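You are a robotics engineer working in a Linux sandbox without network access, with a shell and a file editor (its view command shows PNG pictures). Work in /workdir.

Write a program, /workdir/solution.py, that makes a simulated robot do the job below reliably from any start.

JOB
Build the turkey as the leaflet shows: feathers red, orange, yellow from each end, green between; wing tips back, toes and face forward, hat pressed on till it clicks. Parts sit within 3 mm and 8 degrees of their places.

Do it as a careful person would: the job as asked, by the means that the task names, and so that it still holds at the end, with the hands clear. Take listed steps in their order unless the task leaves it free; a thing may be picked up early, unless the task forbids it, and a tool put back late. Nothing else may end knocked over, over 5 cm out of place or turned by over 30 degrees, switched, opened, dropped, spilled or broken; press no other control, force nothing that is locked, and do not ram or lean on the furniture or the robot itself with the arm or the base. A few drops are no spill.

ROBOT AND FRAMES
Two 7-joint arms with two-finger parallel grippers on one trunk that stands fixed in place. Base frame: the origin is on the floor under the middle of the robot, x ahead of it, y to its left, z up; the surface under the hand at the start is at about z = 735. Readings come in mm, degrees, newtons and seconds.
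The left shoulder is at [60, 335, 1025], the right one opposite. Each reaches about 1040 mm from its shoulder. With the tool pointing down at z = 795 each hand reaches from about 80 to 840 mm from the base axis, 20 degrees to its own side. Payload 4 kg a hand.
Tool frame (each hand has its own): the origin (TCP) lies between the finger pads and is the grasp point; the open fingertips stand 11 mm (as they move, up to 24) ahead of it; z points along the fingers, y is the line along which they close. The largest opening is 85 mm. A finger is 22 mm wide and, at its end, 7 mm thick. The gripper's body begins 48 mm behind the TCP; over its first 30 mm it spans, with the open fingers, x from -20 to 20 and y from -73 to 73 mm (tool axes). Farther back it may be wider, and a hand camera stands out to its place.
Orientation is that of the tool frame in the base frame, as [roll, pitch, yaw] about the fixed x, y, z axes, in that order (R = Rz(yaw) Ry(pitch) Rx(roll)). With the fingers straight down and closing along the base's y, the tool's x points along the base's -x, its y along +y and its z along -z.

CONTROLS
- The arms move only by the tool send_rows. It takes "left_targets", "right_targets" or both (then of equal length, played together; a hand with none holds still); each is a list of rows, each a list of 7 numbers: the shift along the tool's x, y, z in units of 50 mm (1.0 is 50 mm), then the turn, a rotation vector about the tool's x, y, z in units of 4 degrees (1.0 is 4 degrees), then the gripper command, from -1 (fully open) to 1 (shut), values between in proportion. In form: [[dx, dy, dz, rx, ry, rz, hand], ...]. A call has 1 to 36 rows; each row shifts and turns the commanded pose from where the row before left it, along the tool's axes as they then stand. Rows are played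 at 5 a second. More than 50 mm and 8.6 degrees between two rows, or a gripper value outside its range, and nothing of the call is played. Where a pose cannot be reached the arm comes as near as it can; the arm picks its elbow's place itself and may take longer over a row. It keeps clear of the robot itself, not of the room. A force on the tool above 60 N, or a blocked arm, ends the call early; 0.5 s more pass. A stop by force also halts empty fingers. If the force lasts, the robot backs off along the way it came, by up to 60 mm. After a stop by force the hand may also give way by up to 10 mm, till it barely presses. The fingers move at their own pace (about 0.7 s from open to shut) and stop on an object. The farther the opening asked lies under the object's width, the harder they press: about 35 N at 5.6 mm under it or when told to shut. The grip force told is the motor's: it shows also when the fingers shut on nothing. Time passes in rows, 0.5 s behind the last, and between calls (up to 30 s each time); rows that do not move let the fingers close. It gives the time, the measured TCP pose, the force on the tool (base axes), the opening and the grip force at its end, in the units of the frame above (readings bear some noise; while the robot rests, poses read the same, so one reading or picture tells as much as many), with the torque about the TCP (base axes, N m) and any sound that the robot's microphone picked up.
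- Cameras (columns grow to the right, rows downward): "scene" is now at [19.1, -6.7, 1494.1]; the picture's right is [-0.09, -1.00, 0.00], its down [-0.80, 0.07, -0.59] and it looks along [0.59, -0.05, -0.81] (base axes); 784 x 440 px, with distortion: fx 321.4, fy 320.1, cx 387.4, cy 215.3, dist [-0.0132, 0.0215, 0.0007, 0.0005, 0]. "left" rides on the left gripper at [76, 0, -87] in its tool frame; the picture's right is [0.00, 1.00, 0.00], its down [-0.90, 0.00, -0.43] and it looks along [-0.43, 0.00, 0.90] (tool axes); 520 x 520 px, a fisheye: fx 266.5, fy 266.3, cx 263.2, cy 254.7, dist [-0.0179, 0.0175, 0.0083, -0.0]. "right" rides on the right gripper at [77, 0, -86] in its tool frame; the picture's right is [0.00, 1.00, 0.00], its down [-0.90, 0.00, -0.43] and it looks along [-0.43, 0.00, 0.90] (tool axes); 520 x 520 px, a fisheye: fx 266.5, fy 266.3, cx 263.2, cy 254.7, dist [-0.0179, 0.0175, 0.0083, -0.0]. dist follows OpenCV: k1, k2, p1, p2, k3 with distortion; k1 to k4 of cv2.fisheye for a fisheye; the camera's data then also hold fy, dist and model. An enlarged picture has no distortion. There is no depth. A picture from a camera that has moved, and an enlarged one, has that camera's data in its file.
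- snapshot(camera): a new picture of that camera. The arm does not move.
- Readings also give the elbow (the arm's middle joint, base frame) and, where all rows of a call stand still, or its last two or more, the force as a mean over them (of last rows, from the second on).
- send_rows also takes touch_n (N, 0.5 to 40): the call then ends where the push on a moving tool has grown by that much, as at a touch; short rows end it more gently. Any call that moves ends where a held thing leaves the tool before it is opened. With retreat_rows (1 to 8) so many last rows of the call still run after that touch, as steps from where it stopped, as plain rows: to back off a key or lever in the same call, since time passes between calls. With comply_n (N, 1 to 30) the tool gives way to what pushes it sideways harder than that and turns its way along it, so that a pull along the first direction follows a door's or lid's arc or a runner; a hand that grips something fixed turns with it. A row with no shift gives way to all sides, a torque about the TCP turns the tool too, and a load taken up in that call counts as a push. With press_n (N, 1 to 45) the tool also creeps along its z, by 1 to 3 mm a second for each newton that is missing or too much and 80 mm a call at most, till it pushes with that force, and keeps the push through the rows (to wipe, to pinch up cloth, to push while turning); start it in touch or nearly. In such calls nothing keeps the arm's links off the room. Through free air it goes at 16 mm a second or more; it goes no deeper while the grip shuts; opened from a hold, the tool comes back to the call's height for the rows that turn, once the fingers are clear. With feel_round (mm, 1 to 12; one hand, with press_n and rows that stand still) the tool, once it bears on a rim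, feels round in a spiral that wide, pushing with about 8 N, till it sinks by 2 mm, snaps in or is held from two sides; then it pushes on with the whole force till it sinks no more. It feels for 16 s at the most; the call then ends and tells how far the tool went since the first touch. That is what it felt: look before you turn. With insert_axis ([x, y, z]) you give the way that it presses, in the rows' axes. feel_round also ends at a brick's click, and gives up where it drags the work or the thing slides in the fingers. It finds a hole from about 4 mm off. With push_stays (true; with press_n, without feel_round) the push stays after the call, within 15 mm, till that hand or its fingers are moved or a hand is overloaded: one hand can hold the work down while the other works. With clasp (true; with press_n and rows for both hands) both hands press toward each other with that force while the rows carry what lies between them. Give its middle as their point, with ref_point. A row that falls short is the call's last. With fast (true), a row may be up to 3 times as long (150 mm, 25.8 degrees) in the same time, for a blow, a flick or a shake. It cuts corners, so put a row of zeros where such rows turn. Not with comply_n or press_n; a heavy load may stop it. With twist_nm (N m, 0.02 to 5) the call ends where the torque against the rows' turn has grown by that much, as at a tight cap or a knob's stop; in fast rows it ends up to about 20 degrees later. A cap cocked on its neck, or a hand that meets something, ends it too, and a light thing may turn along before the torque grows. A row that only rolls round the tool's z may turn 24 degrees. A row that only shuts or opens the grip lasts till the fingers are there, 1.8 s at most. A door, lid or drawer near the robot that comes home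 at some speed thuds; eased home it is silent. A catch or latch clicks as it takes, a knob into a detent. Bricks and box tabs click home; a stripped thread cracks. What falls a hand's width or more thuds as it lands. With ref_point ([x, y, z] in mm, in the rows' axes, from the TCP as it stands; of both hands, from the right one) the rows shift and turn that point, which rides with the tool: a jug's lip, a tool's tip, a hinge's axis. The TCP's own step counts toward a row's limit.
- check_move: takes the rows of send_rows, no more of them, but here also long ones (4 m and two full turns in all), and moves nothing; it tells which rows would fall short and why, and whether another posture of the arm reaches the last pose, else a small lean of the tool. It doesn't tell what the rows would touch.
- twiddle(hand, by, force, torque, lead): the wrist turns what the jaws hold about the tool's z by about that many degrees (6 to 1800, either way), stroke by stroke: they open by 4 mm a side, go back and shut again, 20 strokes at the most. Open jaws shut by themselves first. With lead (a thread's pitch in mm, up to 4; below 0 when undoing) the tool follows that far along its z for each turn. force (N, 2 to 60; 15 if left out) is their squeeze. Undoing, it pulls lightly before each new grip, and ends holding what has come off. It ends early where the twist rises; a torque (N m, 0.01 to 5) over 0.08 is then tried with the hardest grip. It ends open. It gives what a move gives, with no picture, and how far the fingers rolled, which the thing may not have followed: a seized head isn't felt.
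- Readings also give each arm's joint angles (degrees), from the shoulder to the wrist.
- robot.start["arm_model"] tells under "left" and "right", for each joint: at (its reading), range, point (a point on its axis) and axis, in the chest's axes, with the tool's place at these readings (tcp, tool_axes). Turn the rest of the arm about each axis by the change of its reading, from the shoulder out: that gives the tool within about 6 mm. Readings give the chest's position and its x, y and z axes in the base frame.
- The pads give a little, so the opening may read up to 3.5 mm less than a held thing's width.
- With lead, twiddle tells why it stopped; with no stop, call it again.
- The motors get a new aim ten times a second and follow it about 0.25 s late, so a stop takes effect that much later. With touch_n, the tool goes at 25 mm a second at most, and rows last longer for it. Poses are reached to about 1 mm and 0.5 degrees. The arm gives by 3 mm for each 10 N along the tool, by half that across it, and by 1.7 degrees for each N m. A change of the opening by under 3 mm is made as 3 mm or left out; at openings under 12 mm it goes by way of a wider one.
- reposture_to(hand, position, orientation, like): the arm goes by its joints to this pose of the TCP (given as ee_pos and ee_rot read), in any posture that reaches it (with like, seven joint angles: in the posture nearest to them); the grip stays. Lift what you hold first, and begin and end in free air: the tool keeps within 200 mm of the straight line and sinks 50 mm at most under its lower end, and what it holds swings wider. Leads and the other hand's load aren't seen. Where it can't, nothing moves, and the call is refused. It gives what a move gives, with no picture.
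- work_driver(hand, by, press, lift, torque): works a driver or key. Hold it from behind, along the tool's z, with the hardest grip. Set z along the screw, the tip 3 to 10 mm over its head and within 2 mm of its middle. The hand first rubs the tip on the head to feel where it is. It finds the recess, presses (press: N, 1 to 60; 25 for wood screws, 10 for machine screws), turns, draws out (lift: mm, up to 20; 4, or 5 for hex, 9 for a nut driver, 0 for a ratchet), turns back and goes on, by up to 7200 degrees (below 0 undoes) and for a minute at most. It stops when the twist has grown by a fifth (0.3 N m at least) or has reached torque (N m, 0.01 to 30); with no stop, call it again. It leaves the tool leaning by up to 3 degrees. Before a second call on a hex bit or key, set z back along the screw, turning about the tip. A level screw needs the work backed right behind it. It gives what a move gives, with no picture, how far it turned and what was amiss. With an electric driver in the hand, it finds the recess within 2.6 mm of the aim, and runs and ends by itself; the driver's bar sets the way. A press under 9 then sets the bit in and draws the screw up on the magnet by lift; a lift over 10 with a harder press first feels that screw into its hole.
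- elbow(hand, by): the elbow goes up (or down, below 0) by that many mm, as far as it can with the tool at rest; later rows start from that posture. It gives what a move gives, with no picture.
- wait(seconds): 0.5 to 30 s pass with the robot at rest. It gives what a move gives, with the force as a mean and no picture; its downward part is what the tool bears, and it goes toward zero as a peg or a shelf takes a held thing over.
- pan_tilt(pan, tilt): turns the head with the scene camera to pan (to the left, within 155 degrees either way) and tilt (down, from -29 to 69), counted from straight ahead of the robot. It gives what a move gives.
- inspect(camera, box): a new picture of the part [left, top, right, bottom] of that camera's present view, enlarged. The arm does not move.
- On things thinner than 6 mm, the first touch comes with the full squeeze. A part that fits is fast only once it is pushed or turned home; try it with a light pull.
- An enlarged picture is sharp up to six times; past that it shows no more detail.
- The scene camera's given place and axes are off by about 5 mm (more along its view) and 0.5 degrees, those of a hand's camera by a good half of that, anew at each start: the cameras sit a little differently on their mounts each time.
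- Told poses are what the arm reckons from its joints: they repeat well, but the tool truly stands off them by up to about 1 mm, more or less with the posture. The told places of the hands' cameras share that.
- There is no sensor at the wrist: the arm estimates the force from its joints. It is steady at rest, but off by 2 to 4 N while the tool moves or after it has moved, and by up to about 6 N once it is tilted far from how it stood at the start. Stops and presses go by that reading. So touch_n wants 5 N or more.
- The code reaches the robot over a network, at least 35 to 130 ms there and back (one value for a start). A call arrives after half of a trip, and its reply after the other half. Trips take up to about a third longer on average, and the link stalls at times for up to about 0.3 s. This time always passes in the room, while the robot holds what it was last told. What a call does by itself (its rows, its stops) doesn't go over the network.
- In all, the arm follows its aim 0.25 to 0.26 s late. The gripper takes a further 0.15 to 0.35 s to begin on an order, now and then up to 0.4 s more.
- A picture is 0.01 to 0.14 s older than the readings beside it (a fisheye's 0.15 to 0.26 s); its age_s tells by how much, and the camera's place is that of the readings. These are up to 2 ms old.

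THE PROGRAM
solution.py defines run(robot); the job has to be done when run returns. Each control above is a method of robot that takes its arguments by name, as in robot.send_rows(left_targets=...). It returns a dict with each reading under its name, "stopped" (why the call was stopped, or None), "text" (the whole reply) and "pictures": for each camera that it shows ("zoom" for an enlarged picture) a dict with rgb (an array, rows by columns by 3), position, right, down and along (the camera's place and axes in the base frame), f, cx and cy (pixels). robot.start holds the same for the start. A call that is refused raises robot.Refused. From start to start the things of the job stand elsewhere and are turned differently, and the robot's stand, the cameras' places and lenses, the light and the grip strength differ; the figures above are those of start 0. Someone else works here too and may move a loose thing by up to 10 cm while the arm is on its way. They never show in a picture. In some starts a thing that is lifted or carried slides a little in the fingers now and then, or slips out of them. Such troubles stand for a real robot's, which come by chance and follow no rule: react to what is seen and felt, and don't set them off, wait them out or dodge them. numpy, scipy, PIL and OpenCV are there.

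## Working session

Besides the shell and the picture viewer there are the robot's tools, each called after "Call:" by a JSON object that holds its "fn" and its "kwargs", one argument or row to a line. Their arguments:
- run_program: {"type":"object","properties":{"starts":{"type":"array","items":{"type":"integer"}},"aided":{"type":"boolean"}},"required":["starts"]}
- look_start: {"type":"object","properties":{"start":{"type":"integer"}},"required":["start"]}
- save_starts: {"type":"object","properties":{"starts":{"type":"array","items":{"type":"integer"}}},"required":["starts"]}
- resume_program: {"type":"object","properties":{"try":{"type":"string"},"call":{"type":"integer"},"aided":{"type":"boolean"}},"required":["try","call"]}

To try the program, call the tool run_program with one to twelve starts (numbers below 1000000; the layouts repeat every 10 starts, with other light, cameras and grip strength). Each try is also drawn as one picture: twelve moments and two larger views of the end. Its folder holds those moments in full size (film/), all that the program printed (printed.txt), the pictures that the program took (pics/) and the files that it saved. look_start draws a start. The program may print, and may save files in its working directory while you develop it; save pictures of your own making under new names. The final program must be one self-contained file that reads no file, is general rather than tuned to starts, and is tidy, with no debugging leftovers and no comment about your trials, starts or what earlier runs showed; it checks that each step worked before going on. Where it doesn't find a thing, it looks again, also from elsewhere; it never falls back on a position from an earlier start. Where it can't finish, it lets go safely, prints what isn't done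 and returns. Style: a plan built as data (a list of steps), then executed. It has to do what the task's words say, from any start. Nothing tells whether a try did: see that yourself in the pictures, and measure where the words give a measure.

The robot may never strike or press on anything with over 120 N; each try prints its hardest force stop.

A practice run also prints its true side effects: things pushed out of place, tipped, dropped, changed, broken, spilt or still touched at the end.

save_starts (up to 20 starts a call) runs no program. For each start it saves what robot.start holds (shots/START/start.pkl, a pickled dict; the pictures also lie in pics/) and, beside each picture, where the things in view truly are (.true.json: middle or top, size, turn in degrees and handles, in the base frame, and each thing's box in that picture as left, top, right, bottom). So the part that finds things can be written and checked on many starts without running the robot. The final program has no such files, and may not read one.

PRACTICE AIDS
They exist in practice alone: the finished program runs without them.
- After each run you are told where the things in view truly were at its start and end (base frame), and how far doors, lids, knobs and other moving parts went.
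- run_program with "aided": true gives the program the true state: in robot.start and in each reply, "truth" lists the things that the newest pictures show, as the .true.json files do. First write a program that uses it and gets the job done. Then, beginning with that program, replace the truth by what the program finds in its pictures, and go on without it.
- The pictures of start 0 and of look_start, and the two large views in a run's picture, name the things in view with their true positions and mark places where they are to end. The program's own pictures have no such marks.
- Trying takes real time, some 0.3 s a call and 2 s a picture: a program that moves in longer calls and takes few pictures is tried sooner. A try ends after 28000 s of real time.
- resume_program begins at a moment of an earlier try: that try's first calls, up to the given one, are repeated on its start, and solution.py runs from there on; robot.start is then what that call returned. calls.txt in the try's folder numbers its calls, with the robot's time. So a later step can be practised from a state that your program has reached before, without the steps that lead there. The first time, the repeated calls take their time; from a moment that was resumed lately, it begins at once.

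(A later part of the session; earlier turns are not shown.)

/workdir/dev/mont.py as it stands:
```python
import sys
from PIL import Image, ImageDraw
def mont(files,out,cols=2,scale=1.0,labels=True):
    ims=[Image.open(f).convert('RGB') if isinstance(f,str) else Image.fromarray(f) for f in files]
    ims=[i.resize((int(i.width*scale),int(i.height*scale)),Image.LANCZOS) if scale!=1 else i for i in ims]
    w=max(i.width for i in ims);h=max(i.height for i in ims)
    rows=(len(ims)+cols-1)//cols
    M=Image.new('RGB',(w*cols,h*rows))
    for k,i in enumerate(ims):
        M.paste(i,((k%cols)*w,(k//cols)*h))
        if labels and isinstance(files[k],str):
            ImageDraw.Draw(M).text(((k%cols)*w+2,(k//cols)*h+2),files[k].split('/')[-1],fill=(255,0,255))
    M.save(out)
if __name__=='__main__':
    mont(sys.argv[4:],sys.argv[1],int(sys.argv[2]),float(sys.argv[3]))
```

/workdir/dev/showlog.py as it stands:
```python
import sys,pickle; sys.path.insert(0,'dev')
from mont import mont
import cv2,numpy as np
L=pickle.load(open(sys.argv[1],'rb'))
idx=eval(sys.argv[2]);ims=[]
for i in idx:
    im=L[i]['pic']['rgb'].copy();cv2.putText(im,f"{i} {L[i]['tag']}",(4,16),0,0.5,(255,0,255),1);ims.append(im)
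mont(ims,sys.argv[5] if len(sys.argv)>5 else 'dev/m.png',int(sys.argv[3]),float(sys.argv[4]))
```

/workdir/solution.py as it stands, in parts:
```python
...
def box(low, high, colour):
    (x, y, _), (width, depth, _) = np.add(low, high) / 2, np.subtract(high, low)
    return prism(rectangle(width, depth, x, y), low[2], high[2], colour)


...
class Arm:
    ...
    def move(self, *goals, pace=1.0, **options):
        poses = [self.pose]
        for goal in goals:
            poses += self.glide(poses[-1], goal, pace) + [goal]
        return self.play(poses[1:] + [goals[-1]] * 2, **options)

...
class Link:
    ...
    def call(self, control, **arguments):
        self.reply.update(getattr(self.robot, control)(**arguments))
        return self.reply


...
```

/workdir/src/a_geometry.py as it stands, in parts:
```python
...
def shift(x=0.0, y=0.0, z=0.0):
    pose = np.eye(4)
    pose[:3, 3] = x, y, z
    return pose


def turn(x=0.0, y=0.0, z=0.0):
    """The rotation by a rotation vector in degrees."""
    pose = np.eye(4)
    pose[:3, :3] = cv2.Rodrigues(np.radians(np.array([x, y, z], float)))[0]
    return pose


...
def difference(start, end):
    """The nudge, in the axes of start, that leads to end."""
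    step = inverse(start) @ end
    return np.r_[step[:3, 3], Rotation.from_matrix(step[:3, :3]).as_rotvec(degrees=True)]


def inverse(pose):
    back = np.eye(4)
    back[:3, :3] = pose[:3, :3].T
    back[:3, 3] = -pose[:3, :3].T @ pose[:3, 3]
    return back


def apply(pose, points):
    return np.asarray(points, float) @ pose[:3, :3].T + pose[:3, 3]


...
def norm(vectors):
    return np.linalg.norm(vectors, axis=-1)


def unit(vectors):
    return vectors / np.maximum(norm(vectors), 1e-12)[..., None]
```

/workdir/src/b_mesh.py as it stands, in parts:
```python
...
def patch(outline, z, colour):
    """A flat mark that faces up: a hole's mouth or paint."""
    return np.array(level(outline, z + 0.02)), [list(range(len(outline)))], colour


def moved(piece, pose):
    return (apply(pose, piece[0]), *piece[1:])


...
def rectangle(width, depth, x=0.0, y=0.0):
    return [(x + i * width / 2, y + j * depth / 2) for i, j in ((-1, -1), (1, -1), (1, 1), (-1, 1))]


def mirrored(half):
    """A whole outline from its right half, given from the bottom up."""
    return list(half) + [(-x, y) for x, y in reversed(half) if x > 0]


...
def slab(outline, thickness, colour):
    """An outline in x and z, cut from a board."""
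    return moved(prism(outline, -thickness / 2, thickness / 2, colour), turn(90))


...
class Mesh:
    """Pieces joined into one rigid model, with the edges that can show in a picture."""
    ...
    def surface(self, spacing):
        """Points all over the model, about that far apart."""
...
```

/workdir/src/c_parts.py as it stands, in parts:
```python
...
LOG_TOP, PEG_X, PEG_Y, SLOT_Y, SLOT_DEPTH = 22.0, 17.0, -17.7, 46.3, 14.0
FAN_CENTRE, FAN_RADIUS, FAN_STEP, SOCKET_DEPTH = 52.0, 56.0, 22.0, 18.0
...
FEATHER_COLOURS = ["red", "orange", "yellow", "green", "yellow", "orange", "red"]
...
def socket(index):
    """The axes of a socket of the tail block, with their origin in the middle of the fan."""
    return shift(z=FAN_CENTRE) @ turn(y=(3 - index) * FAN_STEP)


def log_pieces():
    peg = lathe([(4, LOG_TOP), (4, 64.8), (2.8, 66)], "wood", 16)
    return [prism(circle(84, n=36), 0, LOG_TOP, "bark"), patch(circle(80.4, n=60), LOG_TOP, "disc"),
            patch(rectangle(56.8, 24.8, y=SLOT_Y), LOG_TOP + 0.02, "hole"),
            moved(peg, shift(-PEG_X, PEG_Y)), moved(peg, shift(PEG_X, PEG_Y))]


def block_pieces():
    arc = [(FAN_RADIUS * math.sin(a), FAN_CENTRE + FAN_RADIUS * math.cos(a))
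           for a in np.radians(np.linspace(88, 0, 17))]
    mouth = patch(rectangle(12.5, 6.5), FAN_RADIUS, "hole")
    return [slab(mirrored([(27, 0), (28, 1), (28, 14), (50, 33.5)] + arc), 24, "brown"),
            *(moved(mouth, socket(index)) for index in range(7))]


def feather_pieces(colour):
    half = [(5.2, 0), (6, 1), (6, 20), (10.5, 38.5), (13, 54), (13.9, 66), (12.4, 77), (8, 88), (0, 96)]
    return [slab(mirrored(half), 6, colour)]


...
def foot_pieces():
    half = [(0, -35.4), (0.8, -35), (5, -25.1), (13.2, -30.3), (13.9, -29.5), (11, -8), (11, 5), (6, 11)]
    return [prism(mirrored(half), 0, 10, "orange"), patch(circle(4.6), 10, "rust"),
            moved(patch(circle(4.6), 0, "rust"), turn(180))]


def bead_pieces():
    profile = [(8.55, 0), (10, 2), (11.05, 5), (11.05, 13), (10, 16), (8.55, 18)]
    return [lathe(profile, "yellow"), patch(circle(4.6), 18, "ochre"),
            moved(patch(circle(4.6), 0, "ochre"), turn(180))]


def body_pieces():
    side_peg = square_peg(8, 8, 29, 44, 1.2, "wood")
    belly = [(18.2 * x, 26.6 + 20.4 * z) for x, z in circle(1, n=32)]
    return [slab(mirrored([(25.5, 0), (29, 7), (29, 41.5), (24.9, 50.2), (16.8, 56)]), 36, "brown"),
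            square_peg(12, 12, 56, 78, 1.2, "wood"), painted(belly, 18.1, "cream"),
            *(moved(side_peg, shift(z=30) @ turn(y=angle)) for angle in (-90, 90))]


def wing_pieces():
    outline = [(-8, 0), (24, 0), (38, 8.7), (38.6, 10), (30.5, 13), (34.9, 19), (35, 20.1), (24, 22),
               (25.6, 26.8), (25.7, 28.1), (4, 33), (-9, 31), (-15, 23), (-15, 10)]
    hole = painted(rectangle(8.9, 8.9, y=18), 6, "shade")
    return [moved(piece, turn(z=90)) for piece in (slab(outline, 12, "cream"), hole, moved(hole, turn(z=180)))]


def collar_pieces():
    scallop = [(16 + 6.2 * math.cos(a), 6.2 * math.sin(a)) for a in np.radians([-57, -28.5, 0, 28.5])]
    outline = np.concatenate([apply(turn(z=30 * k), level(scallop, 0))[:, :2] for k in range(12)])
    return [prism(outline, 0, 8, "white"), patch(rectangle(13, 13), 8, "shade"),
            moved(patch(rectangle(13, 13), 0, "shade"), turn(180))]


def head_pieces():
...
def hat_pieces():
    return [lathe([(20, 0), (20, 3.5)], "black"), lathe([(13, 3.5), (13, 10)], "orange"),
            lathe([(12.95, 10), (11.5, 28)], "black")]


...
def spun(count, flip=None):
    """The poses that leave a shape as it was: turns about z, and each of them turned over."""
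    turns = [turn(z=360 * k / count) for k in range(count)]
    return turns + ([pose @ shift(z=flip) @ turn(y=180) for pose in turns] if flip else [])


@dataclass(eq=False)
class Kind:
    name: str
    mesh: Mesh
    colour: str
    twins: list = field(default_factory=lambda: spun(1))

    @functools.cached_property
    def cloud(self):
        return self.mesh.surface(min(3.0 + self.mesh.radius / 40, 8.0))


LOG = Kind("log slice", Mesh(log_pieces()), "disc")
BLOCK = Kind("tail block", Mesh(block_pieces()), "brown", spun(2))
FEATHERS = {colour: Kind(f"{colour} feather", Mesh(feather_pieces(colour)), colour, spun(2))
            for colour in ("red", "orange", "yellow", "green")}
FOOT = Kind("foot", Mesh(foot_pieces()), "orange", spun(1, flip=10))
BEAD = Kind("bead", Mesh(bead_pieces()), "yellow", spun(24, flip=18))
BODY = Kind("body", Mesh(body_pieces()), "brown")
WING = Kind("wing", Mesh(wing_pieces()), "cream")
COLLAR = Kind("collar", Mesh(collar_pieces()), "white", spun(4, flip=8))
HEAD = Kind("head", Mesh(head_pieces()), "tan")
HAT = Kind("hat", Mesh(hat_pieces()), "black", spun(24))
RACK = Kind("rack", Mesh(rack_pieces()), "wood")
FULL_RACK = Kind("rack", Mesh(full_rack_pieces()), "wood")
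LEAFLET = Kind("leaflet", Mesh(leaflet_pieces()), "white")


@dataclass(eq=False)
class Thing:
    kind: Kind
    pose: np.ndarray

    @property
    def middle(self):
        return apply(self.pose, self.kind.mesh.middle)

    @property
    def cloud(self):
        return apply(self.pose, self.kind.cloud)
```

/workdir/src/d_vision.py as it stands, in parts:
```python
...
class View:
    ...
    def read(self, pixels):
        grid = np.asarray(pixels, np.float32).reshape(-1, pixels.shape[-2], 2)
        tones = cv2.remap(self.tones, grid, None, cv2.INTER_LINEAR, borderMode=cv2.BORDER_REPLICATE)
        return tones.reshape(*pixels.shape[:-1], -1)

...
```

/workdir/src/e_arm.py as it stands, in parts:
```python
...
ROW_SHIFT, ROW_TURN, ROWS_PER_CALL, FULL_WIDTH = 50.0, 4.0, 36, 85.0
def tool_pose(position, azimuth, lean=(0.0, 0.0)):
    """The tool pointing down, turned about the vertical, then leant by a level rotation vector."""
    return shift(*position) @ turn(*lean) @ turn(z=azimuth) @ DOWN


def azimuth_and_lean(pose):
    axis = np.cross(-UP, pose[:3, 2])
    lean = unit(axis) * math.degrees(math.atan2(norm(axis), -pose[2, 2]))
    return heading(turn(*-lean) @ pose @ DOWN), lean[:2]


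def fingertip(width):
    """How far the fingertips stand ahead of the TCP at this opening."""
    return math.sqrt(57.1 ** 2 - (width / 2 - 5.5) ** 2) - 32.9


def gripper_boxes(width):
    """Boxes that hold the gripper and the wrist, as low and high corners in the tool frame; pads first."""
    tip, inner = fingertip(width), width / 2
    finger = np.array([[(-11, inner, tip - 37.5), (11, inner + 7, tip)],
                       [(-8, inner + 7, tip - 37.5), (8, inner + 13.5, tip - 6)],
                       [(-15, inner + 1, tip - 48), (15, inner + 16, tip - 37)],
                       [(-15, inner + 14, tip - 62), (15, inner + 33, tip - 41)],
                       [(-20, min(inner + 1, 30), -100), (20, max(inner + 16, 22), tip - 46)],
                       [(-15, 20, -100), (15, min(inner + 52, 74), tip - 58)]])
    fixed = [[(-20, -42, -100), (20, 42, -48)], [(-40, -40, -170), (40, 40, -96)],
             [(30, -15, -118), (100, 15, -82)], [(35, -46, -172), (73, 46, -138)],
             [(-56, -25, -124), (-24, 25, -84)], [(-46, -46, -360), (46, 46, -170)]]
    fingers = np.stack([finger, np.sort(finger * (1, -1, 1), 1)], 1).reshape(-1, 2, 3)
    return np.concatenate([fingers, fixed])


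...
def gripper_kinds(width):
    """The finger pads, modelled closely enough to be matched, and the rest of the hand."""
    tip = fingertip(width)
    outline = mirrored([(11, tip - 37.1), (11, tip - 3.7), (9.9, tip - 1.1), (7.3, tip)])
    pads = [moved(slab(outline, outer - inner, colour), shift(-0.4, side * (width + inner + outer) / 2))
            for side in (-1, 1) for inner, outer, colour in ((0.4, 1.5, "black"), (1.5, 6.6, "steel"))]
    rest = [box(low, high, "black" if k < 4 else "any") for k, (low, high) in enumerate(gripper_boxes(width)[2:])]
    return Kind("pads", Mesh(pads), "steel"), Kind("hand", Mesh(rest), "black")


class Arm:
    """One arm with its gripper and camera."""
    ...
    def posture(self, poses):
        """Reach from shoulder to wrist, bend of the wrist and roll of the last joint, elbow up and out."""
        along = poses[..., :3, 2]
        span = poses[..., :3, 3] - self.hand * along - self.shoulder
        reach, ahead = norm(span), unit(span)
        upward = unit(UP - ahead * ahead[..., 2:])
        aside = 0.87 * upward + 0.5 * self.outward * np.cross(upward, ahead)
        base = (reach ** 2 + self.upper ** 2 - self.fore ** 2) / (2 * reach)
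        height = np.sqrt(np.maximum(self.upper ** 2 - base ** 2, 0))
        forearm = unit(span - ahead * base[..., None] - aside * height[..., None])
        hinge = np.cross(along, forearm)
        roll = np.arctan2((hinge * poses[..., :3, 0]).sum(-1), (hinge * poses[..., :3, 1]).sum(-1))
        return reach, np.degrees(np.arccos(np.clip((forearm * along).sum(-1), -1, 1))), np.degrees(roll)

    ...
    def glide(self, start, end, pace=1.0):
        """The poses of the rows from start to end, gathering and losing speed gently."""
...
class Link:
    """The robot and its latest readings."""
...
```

View /workdir/dev/m.png

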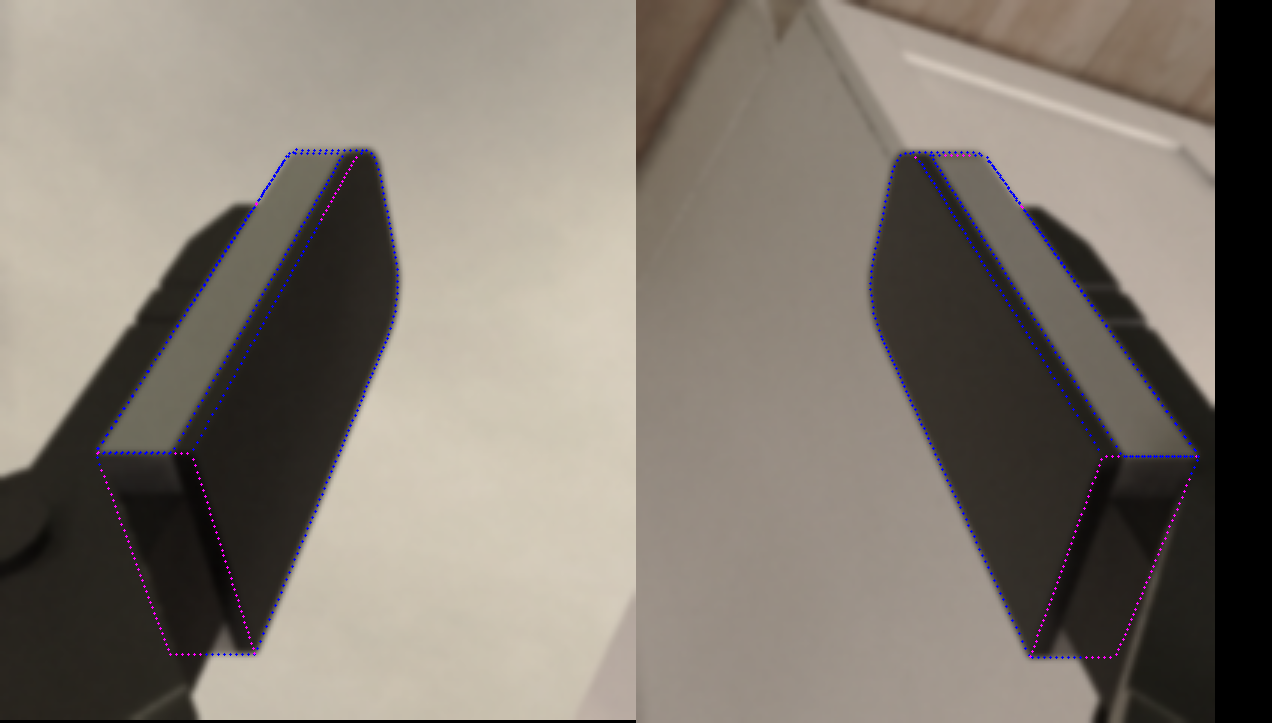

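```bash
cd /workdir && python - <<'E'
s=open('src/e_arm.py').read()
a=s.index('    tip = fingertip(width)\n    outline = mirrored');b=s.index('    rest = [box(low')
s=s[:a]+'''    tip = fingertip(width)
    outline = mirrored([(10.9, tip - 37.2), (10.9, tip - 5), (10.2, tip - 2.5), (8.4, tip - 0.7), (5.9, tip)])
    pads = [moved(slab(outline, 6.5, "black"), shift(y=side * (width + 6.5) / 2)) for side in (-1, 1)]
    pads += [moved(patch(rectangle(33.2, 5.2, 20.6 - tip, side * (width + 7.8) / 2), 10.9, "steel"), turn(y=90))
             for side in (-1, 1)]
'''+s[b:]
s=s.replace('def gripper_boxes(width):','@functools.cache\ndef gripper_boxes(width):')
s=s.replace('aside = 0.87 * upward + 0.5 * self.outward','aside = 0.96 * upward + 0.28 * self.outward')
open('src/e_arm.py','w').write(s)
s=open('src/c_parts.py').read()
a=s.index('@dataclass(eq=False)\nclass Kind:');b=s.index('RACK = Kind("rack", Mesh(rack')
s=s[:a]+'''@dataclass
class Pinch:
    """A line through two opposite faces of a part, and how far the fingertips may reach past it, best first."""
    centre: tuple
    axis: tuple
    width: float
    bites: tuple
    cost: float = 0.0


@dataclass(eq=False)
class Kind:
    name: str
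    mesh: Mesh
    colour: str
    pinches: list = field(default_factory=list)
    twins: list = field(default_factory=lambda: spun(1))

    @functools.cached_property
    def cloud(self):
        return self.mesh.surface(min(2.0 + self.mesh.radius / 40, 8.0))


X, Y, Z = np.eye(3)
LOG = Kind("log slice", Mesh(log_pieces()), "disc", [Pinch((0, PEG_Y, 50), X, 42, (16,))])
BLOCK = Kind("tail block", Mesh(block_pieces()), "brown", [Pinch((0, 0, 84), Y, 24, (18,))], spun(2))
FEATHERS = {colour: Kind(f"{colour} feather", Mesh(feather_pieces(colour)), colour,
                         [Pinch((0, 0, 68), Y, 6, (14, 8)), Pinch((0, 0, 76), Y, 6, (12, 7), 0.7)], spun(2))
            for colour in ("red", "orange", "yellow", "green")}
FOOT = Kind("foot", Mesh(foot_pieces()), "orange",
            [Pinch((0, 2, 5), X, 22, (2.5, 1)), Pinch((0, -12.2, 5), Y, 46.4, (2.5, 1), 2)], spun(1, flip=10))
BEAD = Kind("bead", Mesh(bead_pieces()), "yellow", [Pinch((0, 0, 9), X, 22.1, (5, 2, 0))], spun(24, flip=18))
BODY = Kind("body", Mesh(body_pieces()), "brown",
            [Pinch((0, 0, 67), X, 12, (9, 5)), Pinch((0, 0, 67), Y, 12, (9, 5), 0.5),
             Pinch((0, 0, 40), Y, 36, (14,))])
WING = Kind("wing", Mesh(wing_pieces()), "cream",
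            [Pinch((0, 8, 18), X, 12, (10,)), *(Pinch((0, y, 13), X, 12, (10, 6, 2), (y - 26) / 4) for y in (29, 31, 33))])
COLLAR = Kind("collar", Mesh(collar_pieces()), "white",
              [Pinch((0, 0, 4), apply(turn(z=angle), X), 43.3, (2, 1)) for angle in (15, 45, 75)], spun(4, flip=8))
HEAD = Kind("head", Mesh(head_pieces()), "tan", [Pinch((0, 0, 34), X, 38, (10, 6))])
HAT = Kind("hat", Mesh(hat_pieces()), "black", [Pinch((0, 0, 8), X, 26, (3.5, 1))], spun(24))
'''+s[b:]
open('src/c_parts.py','w').write(s)
E
cat > src/f_planning.py <<'E'
# ----------------------------------------------------------------------------- choosing grips and routes

TABLE, HOVER, HEED = 735.0, 75.0, 30.0
LEAST_ROOM = np.array([1.0] * 4 + [2.0] * 8 + [4.0] * 6)


class Setback(Exception):
    """Something did not go as planned."""


def room(points, pose, boxes):
    """The distance from each box, placed at the pose, to the nearest of the points."""
    local = apply(inverse(pose), points)
    near = local[((local > boxes[:, 0].min(0) - HEED) & (local < boxes[:, 1].max(0) + HEED)).all(1)]
    outside = np.maximum(np.maximum(boxes[:, None, 0] - near, near - boxes[:, None, 1]), 0)
    return np.sqrt((outside ** 2).sum(2).min(1, initial=HEED ** 2))


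def height(poses, boxes):
    """How far the lowest corner of each box is above the table."""
    return np.minimum(poses[..., None, 2, :3] * boxes[:, 0], poses[..., None, 2, :3] * boxes[:, 1]).sum(-1) \
        + poses[..., None, 2, 3] - TABLE


def clouds(things):
    return np.concatenate([thing.cloud for thing in things] + [np.zeros((0, 3))])


@dataclass
class Holds:
    """All the ways to hold a part: the tool's pose in the part's frame, the jaws' width, and a cost."""
    tools: np.ndarray
    widths: np.ndarray
    costs: np.ndarray


@functools.cache
def holds_of(kind):
    found = []
    for pinch in kind.pinches:
        ahead = X if pinch.axis[2] else -Z
        jaws = shift(*pinch.centre)
        jaws[:3, :3] = np.c_[np.cross(pinch.axis, ahead), pinch.axis, ahead]
        for angle, flip, side, (rank, bite) in itertools.product(np.arange(0, 360, 7.5), (0, 180), (0, -7, 7),
                                                                 enumerate(pinch.bites)):
            tool = jaws @ turn(y=angle) @ turn(z=flip) @ shift(side, 0, bite - fingertip(pinch.width))
            if room(kind.cloud, tool, gripper_boxes(pinch.width + 1)).min() > 0.2:
                found.append((tool, pinch.width, pinch.cost + 0.6 * rank + 0.3 * abs(side)))
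    return Holds(*(np.array(column) for column in zip(*found)))


class Berth:
    """The tool poses with which an arm can take a part from a place, or put it there, and what each costs.

    The part leaves the place by the shift exit; the jaws come and go along their own axis, gape wider than it.
    Whether a pose clears the things around is only worked out once that pose is wanted.
    """

    def __init__(self, arm, kind, pose, exit, gape, things, rocks=(0,)):
        self.arm, self.holds, self.exit, self.gape = arm, holds_of(kind), np.asarray(exit, float), gape
        self.around = clouds(thing for thing in things if norm(thing.middle - pose[:3, 3]) < 300 + thing.kind.mesh.radius)
        self.all = np.r_[self.around, apply(pose, kind.cloud)]
        rockings = np.array([shift(z=12) @ turn(rock) @ shift(z=-12) for rock in rocks])
        tools = pose @ np.array(kind.twins)[:, None] @ self.holds.tools[:, None, None] @ rockings
        self.tools = tools.reshape(len(tools), -1, 4, 4)
        self.costs = np.full(self.tools.shape[:2], np.inf)
        self.checked = np.zeros(self.costs.shape, bool)
        leans = np.degrees(np.arccos(np.clip(-self.tools[..., 2, 2], -1, 1)))
        for width in set(self.holds.widths):
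            index = np.nonzero((leans < 65) & (self.holds.widths == width)[:, None])
            tools = self.tools[index]
            slack = np.min([arm.slack(poses) for poses in (tools, shift(*exit) @ tools, tools @ shift(z=-HOVER))], 0)
            fits = (slack > 0) & (height(tools, gripper_boxes(width)) > 1.4 * LEAST_ROOM).all(1)
            costs = (leans[index] / 35) ** 2 + 2 * np.exp(-slack.clip(0) / 8) + abs(np.array(rocks))[index[1] % len(rocks)] / 2
            self.costs[index] = np.where(fits, costs, np.inf)

    def check(self, hold, option):
        tool, width = self.tools[hold, option], self.holds.widths[hold]
        stations = [(self.all, tool @ shift(z=-back), min(width + self.gape, FULL_WIDTH)) for back in (0, 10, 22, 36, 54, HOVER)]
        stations += [(self.around, shift(*self.exit * share) @ tool, width) for share in (0, 0.15, 0.3, 0.6, 1)]
        spare = np.full(len(LEAST_ROOM), np.inf)
        for points, pose, opening in stations:
            spare = np.minimum(spare, room(points, pose, gripper_boxes(opening)) / LEAST_ROOM)
            if spare.min() < 1:
                break
        self.checked[hold, option] = True
        self.costs[hold, option] += np.inf if spare.min() < 1 else (np.maximum(1 - spare / 4, 0) ** 2).sum()


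@dataclass
class Transfer:
    """One carry by one arm: the tool's poses at both ends."""
    cost: float
    arm: Arm
    width: float
    start: np.ndarray
    end: np.ndarray


def best_transfer(source, target, limit=np.inf):
    """The cheapest hold that suits both berths, if there is one under the limit."""
    holds, ends = source.holds, (target, source)
    totals = holds.costs + source.costs.min(1) + target.costs.min(1)
    while totals.min() < limit:
        hold = totals.argmin()
        options = [berth.costs[hold].argmin() for berth in ends]
        unchecked = [(berth, option) for berth, option in zip(ends, options) if not berth.checked[hold, option]]
        if not unchecked:
            return Transfer(totals[hold], source.arm, holds.widths[hold],
                            source.tools[hold, options[1]], target.tools[hold, options[0]])
        unchecked[0][0].check(hold, unchecked[0][1])
        totals[hold] = holds.costs[hold] + source.costs[hold].min() + target.costs[hold].min()
    return None


def within_reach(arm, pose):
    """The pose, drawn in toward the shoulder if the arm is too short for it."""
    for _ in range(40):
        if arm.posture(pose)[0] < 712:
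            break
        pose = shift(*5 * unit((arm.shoulder - pose[:3, 3])[:2])) @ pose
    return pose


def route(arm, goal, things, load=None):
    """Stations to the goal: straight up, across at the lowest height that clears everything, and straight down."""
    start, points, hand = arm.pose, clouds(things), gripper_boxes(round(max(arm.width, arm.opening)))
    bodies = [(np.eye(4), hand)]
    if load:
        mesh = load.kind.mesh
        bodies.append((inverse(start) @ load.pose, np.array([[mesh.middle - mesh.size / 2, mesh.middle + mesh.size / 2]])))

    def space(pose):
        return min(min(room(points, pose @ offset, boxes).min(), height(pose @ offset, boxes).min())
                   for offset, boxes in bodies)

    def free(first, last, least, pace):
        poses = [first] + arm.glide(first, last, pace)
        return arm.slack(np.array(poses)).min() > leeway and all(space(pose) >= least for pose in poses)

    leeway = min(arm.slack(start), arm.slack(goal), 0) - 3
    tight = [min(0.6 * space(pose), 8.0) for pose in (start, goal)]
    if norm(difference(start, goal)) < 30 and free(start, goal, min(tight), 0.2):
        return [goal]
    for level in np.arange(min(start[2, 3], goal[2, 3]), 1120, 20):
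        up, over = (within_reach(arm, shift(z=max(level - pose[2, 3], 0)) @ pose) for pose in (start, goal))
        if free(up, over, 18, 0.6) and free(start, up, tight[0], 0.3) and free(over, goal, tight[1], 0.3):
            return [pose for pose, end in ((up, start), (over, goal)) if pose[2, 3] > end[2, 3] + 1] + [goal]
    raise Setback("there is no free way for the arm")
E
cat > src/g_plan.py <<'E'
# ----------------------------------------------------------------------------- the leaflet, as data


@dataclass(eq=False)
class Step:
    """A part goes to its seat on the host, the last depth mm of the way along the direction push."""
    name: str
    kind: Kind
    host: str = None
    seat: np.ndarray = None
    depth: float = 0.0
    push: tuple = (0, 0, -1)
    clicks: bool = False


SIDES = (("right", -1), ("left", 1))
PLAN = [
    Step("log slice", LOG),
    Step("tail block", BLOCK, "log slice", shift(0, SLOT_Y, LOG_TOP - SLOT_DEPTH), SLOT_DEPTH),
    *(Step(f"feather {index + 1}", FEATHERS[FEATHER_COLOURS[index]], "tail block",
           socket(index) @ shift(z=FAN_RADIUS - SOCKET_DEPTH), SOCKET_DEPTH) for index in (0, 6, 1, 5, 2, 4, 3)),
    *(Step(f"{name} foot", FOOT, "log slice", shift(side * PEG_X, PEG_Y, LOG_TOP), 44) for name, side in SIDES),
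    *(Step(f"{name} bead", BEAD, "log slice", shift(side * PEG_X, PEG_Y, LOG_TOP + 10), 34) for name, side in SIDES),
    Step("body", BODY, "log slice", shift(0, PEG_Y, LOG_TOP + 28), 16),
    *(Step(f"{name} wing", WING, "body", shift(side * 35, 0, 12), 15, (-side, 0, 0)) for name, side in SIDES),
    Step("collar", COLLAR, "body", shift(z=56), 22),
    Step("head", HEAD, "body", shift(z=64), 14),
    Step("hat", HAT, "head", shift(z=51), 9, clicks=True),
]
E
cat > dev/t_plan.py <<'E'
exec(open('/workdir/dev/lib.py').read())
class R: pass
r=R();r.start=pickle.load(open('/workdir/shots/0/start.pkl','rb'))
link=Link(r);arms=[Arm(link,s) for s in ('left','right')]
site=shift(430,-20,735)@turn(z=float(sys.argv[1]))
built={'log slice':Thing(LOG,site)}
for st in PLAN[1:]:
    goal=built[st.host].pose@st.seat;t0=time.time();H=holds_of(st.kind);t1=time.time()
    out=[]
    for arm in arms:
        B=Berth(arm,st.kind,goal,-goal[:3,:3]@st.push*(st.depth+25),6,list(built.values()))
        S=Berth(arm,st.kind,shift(520,200*arm.outward,735 if 'feather' not in st.name else 740)@turn(z=-90),(0,0,25),14,[])
        T=best_transfer(S,B)
        if not T: out.append('none');continue
        az,ln=azimuth_and_lean(inverse(site)@T.end);hold=inverse(goal)@T.end
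        out.append(f"{arm.side[0]} c={T.cost:.1f} w={T.width} az={az:.0f} lean={ln.round()} tip={(hold@[0,0,fingertip(T.width),1])[:3].round()} n={B.checked.sum()}")
    print(st.name,len(H.costs),f'{t1-t0:.1f} {time.time()-t1:.1f}s',*out,sep=' | ')
    built[st.name]=Thing(st.kind,goal)
E
python dev/t_plan.py -130
```

```text
tail block | 142 | 0.7 0.5s | l c=0.8 w=24 az=-180 lean=[ 0. -0.] tip=[ 0.  0. 66.] n=20 | r c=0.9 w=24 az=0 lean=[ 0. -0.] tip=[ 0.  0. 66.] n=8
feather 1 | 1006 | 0.7 0.1s | l c=2.6 w=6 az=-0 lean=[-0. 21.] tip=[10. -0. 58.] n=14 | r c=3.5 w=6 az=0 lean=[-0.  6.] tip=[12. -0. 61.] n=2
feather 7 | 1006 | 0.0 0.1s | l c=2.5 w=6 az=-180 lean=[  0. -21.] tip=[-10.   0.  58.] n=18 | r c=3.7 w=6 az=0 lean=[ 0. -6.] tip=[-12.   0.  61.] n=2
feather 2 | 1006 | 0.7 0.2s | l c=1.7 w=6 az=-0 lean=[-0. 22.] tip=[ 5. -0. 55.] n=18 | r c=2.0 w=6 az=-0 lean=[-0.  7.] tip=[ 9. -0. 57.] n=6
feather 6 | 1006 | 0.0 0.2s | l c=1.5 w=6 az=180 lean=[  0. -22.] tip=[-5. -0. 55.] n=22 | r c=2.0 w=6 az=-0 lean=[ 0. -7.] tip=[-9. -0. 57.] n=4
feather 3 | 1006 | 0.5 0.3s | l c=1.0 w=6 az=0 lean=[-0.  7.] tip=[ 4.  0. 54.] n=26 | r c=1.0 w=6 az=0 lean=[-0.  7.] tip=[ 4.  0. 54.] n=12
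feather 5 | 1006 | 0.0 0.4s | l c=1.0 w=6 az=180 lean=[ 0. -7.] tip=[-4. -0. 54.] n=30 | r c=1.2 w=6 az=0 lean=[ 0. -7.] tip=[-4. -0. 54.] n=10
feather 4 | 1006 | 0.6 0.8s | l c=0.9 w=6 az=-180 lean=[ 0. -0.] tip=[ 0.  0. 54.] n=44 | r c=0.9 w=6 az=0 lean=[ 0. -0.] tip=[ 0.  0. 54.] n=20
right foot | 916 | 0.6 2.1s | none | none
left foot | 916 | 0.0 2.4s | none | none
right bead | 864 | 0.4 4.7s | l c=0.8 w=22.1 az=45 lean=[ 5. -5.] tip=[0. 0. 4.] n=292 | r c=0.4 w=22.1 az=45 lean=[ 5. -5.] tip=[0. 0. 4.] n=192
left bead | 864 | 0.0 3.4s | l c=0.6 w=22.1 az=135 lean=[5. 5.] tip=[-0.  0.  4.] n=236 | r c=0.8 w=22.1 az=135 lean=[5. 5.] tip=[-0.  0.  4.] n=232
body | 610 | 1.8 0.3s | l c=0.8 w=12 az=-90 lean=[ 0. -0.] tip=[ 0.  0. 62.] n=21 | r c=0.8 w=12 az=-90 lean=[ 0. -0.] tip=[ 0.  0. 62.] n=14
right wing | 2880 | 1.5 3.4s | none | none
left wing | 2880 | 0.0 4.7s | none | none
collar | 1728 | 1.1 1.0s | l c=0.4 w=43.3 az=-75 lean=[-0. -0.] tip=[ 0. -0.  2.] n=36 | r c=0.4 w=43.3 az=105 lean=[0. 0.] tip=[-0.  0.  2.] n=36
head | 576 | 0.4 0.1s | l c=0.3 w=38 az=-90 lean=[ 0. -0.] tip=[ 0.  0. 24.] n=2 | r c=0.3 w=38 az=-90 lean=[-8.  0.] tip=[-0. -1. 24.] n=2
hat | 90 | 0.5 4.8s | l c=0.9 w=26 az=0 lean=[ 0. -0.] tip=[0. 0. 7.] n=154 | r c=0.9 w=26 az=0 lean=[ 0. -0.] tip=[0. 0. 7.] n=154
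```

```bash
cd /workdir && cat > dev/t_dbg.py <<'E'
exec(open('/workdir/dev/lib.py').read())
site=shift(430,-20,735)@turn(z=-130)
built={'log slice':Thing(LOG,site)}
names='pad pad hold hold k1 k1 k2 k2 in in out out palm base cam white back wrist'.split()
def show(st,goal,hold,w):
    for lab,ww in (('closed',w),('open',w+6)):
        o=[]
        for n,t in built.items():
            d=room(t.cloud,goal@hold,gripper_boxes(ww))
            o+=[f"{n}:{names[k]}={d[k]:.1f}" for k in range(len(d)) if d[k]<1.5*LEAST_ROOM[k]]
        print('  ',lab,*o)
for st in PLAN[1:]:
    goal=built[st.host].pose@st.seat
    if st.name in('right foot','left foot'):
        for lean in (0,7.5,15):
            print(st.name,lean);show(st,goal,tool_pose((0,2,5),90,(lean,0))@shift(z=2.5-fingertip(22)),22)
    if st.name in('right wing',):
        for lean,y,b in ((0,31,10),(7.5,31,10),(15,31,10),(15,33,2),(22,33,2)):
            print(st.name,lean,y,b);show(st,goal,tool_pose((0,y,13),90,(lean,0))@shift(z=b-fingertip(12)),12)
    built[st.name]=Thing(st.kind,goal)
print(gripper_boxes(22)[::2][:6].reshape(-1,6),fingertip(22))
E
python dev/t_dbg.py; python dev/showlog.py runs/007_start0/log.pkl "[50,51,52,53,54]" 3 0.9
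```

```text
right foot 0
   closed log slice:k2=0.0 feather 5:back=3.0 feather 4:back=3.0
   open log slice:k1=0.3 log slice:k2=0.0 feather 5:back=3.0 feather 4:back=3.0
right foot 7.5
   closed log slice:pad=1.4 log slice:pad=1.4 log slice:k2=0.0
   open log slice:k1=0.3 log slice:k2=0.0
right foot 15
   closed log slice:pad=0.3 log slice:pad=0.2 log slice:k2=0.0
   open log slice:pad=0.7 log slice:pad=0.6 log slice:k1=0.3 log slice:k2=0.2
left foot 0
   closed log slice:k1=3.0 log slice:k2=0.0 feather 3:back=3.0 feather 4:back=3.0 right foot:hold=0.0
   open log slice:k1=0.0 log slice:k2=0.0 feather 3:back=3.0 feather 4:back=3.0 right foot:hold=0.0
left foot 7.5
   closed log slice:pad=1.4 log slice:pad=1.1 log slice:k2=0.0 right foot:hold=0.0
   open log slice:pad=1.5 log slice:k1=0.0 log slice:k2=0.0 right foot:hold=0.0
left foot 15
   closed log slice:pad=0.3 log slice:pad=0.2 log slice:k2=0.0 right foot:hold=0.0
   open log slice:pad=0.6 log slice:pad=0.6 log slice:k1=0.0 log slice:k2=0.2 right foot:hold=0.0
right wing 0 31 10
   closed tail block:in=1.0 feather 5:base=1.0 feather 5:back=0.0 feather 4:base=0.0 feather 4:back=0.0 body:k1=0.0 body:k2=0.0
   open tail block:in=1.0 feather 5:base=1.0 feather 5:back=0.0 feather 4:base=0.0 feather 4:back=0.0 body:k1=0.0 body:k2=0.1
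right wing 7.5 31 10
   closed feather 5:back=0.0 feather 4:base=4.7 feather 4:back=0.0 body:pad=0.0 body:k1=0.0 body:k2=0.0 body:in=2.3
   open feather 5:back=0.0 feather 4:base=4.7 feather 4:back=0.0 body:pad=0.0 body:k1=0.0 body:k2=0.0 body:in=2.4
right wing 15 31 10
   closed feather 5:back=1.3 feather 4:back=2.6 body:pad=0.0 body:hold=0.0 body:k1=0.0 body:k2=0.0 body:in=0.0 body:out=0.0 body:palm=1.9
   open feather 5:back=1.3 feather 4:back=2.6 body:pad=0.0 body:hold=0.0 body:k1=0.0 body:k2=0.0 body:in=0.0 body:out=0.0 body:palm=1.9
right wing 15 33 2
   closed body:pad=0.0 body:hold=0.0 body:k1=0.0 body:k2=0.0 body:out=0.0
   open body:pad=0.0 body:hold=0.0 body:k1=0.0 body:k2=0.0 body:out=0.0
right wing 22 33 2
   closed body:pad=0.0 body:hold=0.0 body:k1=0.0 body:k2=0.0 body:in=2.6 body:out=0.0
   open body:pad=0.0 body:hold=0.0 body:k1=0.0 body:k2=0.0 body:in=2.7 body:out=0.0
[[ -11.     11.    -13.57   11.     18.     23.93]
 [  -8.     18.    -13.57    8.     24.5    17.93]
 [ -15.     12.    -24.07   15.     27.    -13.07]
 [ -15.     25.    -38.07   15.     44.    -17.07]
 [ -20.     12.   -100.     20.     27.    -22.07]
 [ -15.     20.   -100.     15.     63.    -34.07]] 23.934496566785917
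```

View /workdir/dev/m.png

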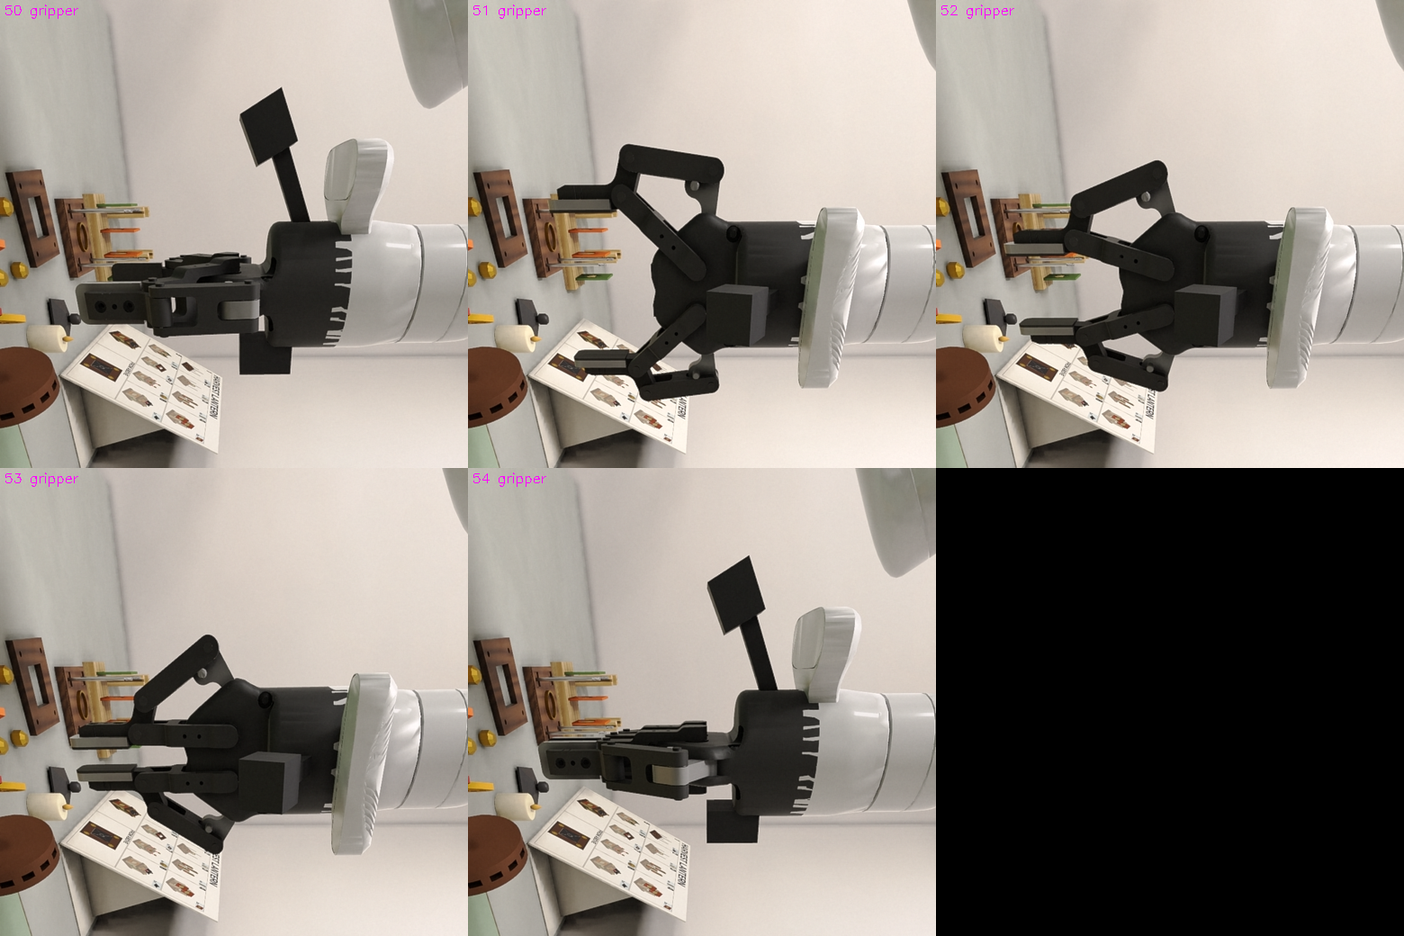

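```bash
cd /workdir && cat > dev/exp_probe.py <<'E'
def run(robot):
    link=Link(robot);a=Arm(link,'right');l=Arm(link,'left');l.move(l.park)
    def log():
        r=link.call('snapshot',camera='scene');t=[t for t in r['truth']['things'] if t['name']=='log slice'] if isinstance(r['truth'],dict) else [t for t in r['truth'] if t['name']=='log slice']
        t=t[0];return shift(t['centre'][0],t['centre'][1],735)@turn(z=t['yaw'])
    L=log();a.opening=0
    for az,stop,hs in ((0,15,(12,22,32,38)),(90,12,(32,))):
      for h in hs:
        # finger's outer side (az 0) or edge (az 90) toward the peg, from the front
        def P(d,z,x=0): return L@tool_pose((PEG_X+x,PEG_Y-4-d,z+fingertip(0)),az)
        a.move(P(45,130));a.move(P(45,66-h));a.move(P(stop,66-h),pace=.2);f=a.force;a.move(P(45,66-h),P(45,130))
        a.move(shift(-120,-200,60)@P(45,130))
        M=log();d=apply(inverse(L)@M,[PEG_X,PEG_Y,0])-[PEG_X,PEG_Y,0];print(az,h,d.round(1),f.round());L=M
E
cat src/[abce]_*.py dev/exp_probe.py > solution.py
```

```text
(no output)
```

Call:
{"fn": "run_program", "kwargs": {
  "starts": [0],
  "aided": true
}}

```text
start 0: the program ran to its end; ended at 71 s after 32 calls; force stops 0; side effects: none; picture: runs/009_start0/film.png
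truly, at the start (base frame, mm): log slice middle [613.0, -93.0, 768.0], turned -92.0 degrees; tail block middle [709.0, 172.0, 789.0], turned -75.0 degrees; tail feather middle [567.0, 117.0, 788.0], turned -109.0 degrees; tail feather middle [613.0, 77.0, 788.0], turned -109.0 degrees; tail feather middle [552.0, 75.0, 788.0], turned -109.0 degrees; tail feather middle [598.0, 36.0, 788.0], turned -109.0 degrees; tail feather middle [641.0, 161.0, 788.0], turned -109.0 degrees; tail feather middle [581.0, 158.0, 788.0], turned -109.0 degrees; tail feather middle [627.0, 119.0, 788.0], turned -109.0 degrees; turkey foot middle [670.0, -230.0, 740.0], turned 65.0 degrees; leg bead middle [904.0, -368.0, 744.0], turned 94.0 degrees; turkey wing middle [526.0, -227.0, 751.0], turned 126.0 degrees; turkey foot middle [707.0, -429.0, 740.0], turned -26.0 degrees; leg bead middle [466.0, -225.0, 744.0], turned -2.0 degrees; turkey wing middle [635.0, -283.0, 751.0], turned -18.0 degrees; turkey body middle [433.0, -39.0, 774.0], turned 108.0 degrees
truly, at the end (base frame, mm): log slice middle [613.0, -93.0, 768.0], turned -92.0 degrees; tail block middle [709.0, 172.0, 789.0], turned -75.0 degrees; tail feather middle [567.0, 117.0, 788.0], turned -109.0 degrees; tail feather middle [613.0, 77.0, 788.0], turned -109.0 degrees; tail feather middle [552.0, 75.0, 788.0], turned -109.0 degrees; tail feather middle [598.0, 36.0, 788.0], turned -109.0 degrees; tail feather middle [641.0, 161.0, 788.0], turned -109.0 degrees; tail feather middle [581.0, 158.0, 788.0], turned -109.0 degrees; tail feather middle [627.0, 119.0, 788.0], turned -109.0 degrees; turkey foot middle [670.0, -230.0, 740.0], turned 65.0 degrees; leg bead middle [904.0, -368.0, 744.0], turned 94.0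 degrees; turkey wing middle [526.0, -227.0, 751.0], turned 126.0 degrees; turkey foot middle [707.0, -429.0, 740.0], turned -26.0 degrees; leg bead middle [466.0, -225.0, 744.0], turned -2.0 degrees; turkey wing middle [635.0, -283.0, 751.0], turned -18.0 degrees; turkey body middle [433.0, -39.0, 774.0], turned 108.0 degrees
0 12 [0. 0. 0.] [-2. -1.  1.]
0 22 [0. 0. 0.] [-2. -0.  1.]
0 32 [0. 0. 0.] [-1. -1.  1.]
0 38 [0. 0. 0.] [-2. -1.  2.]
90 32 [0. 0. 0.] [-2. -0.  2.]
```

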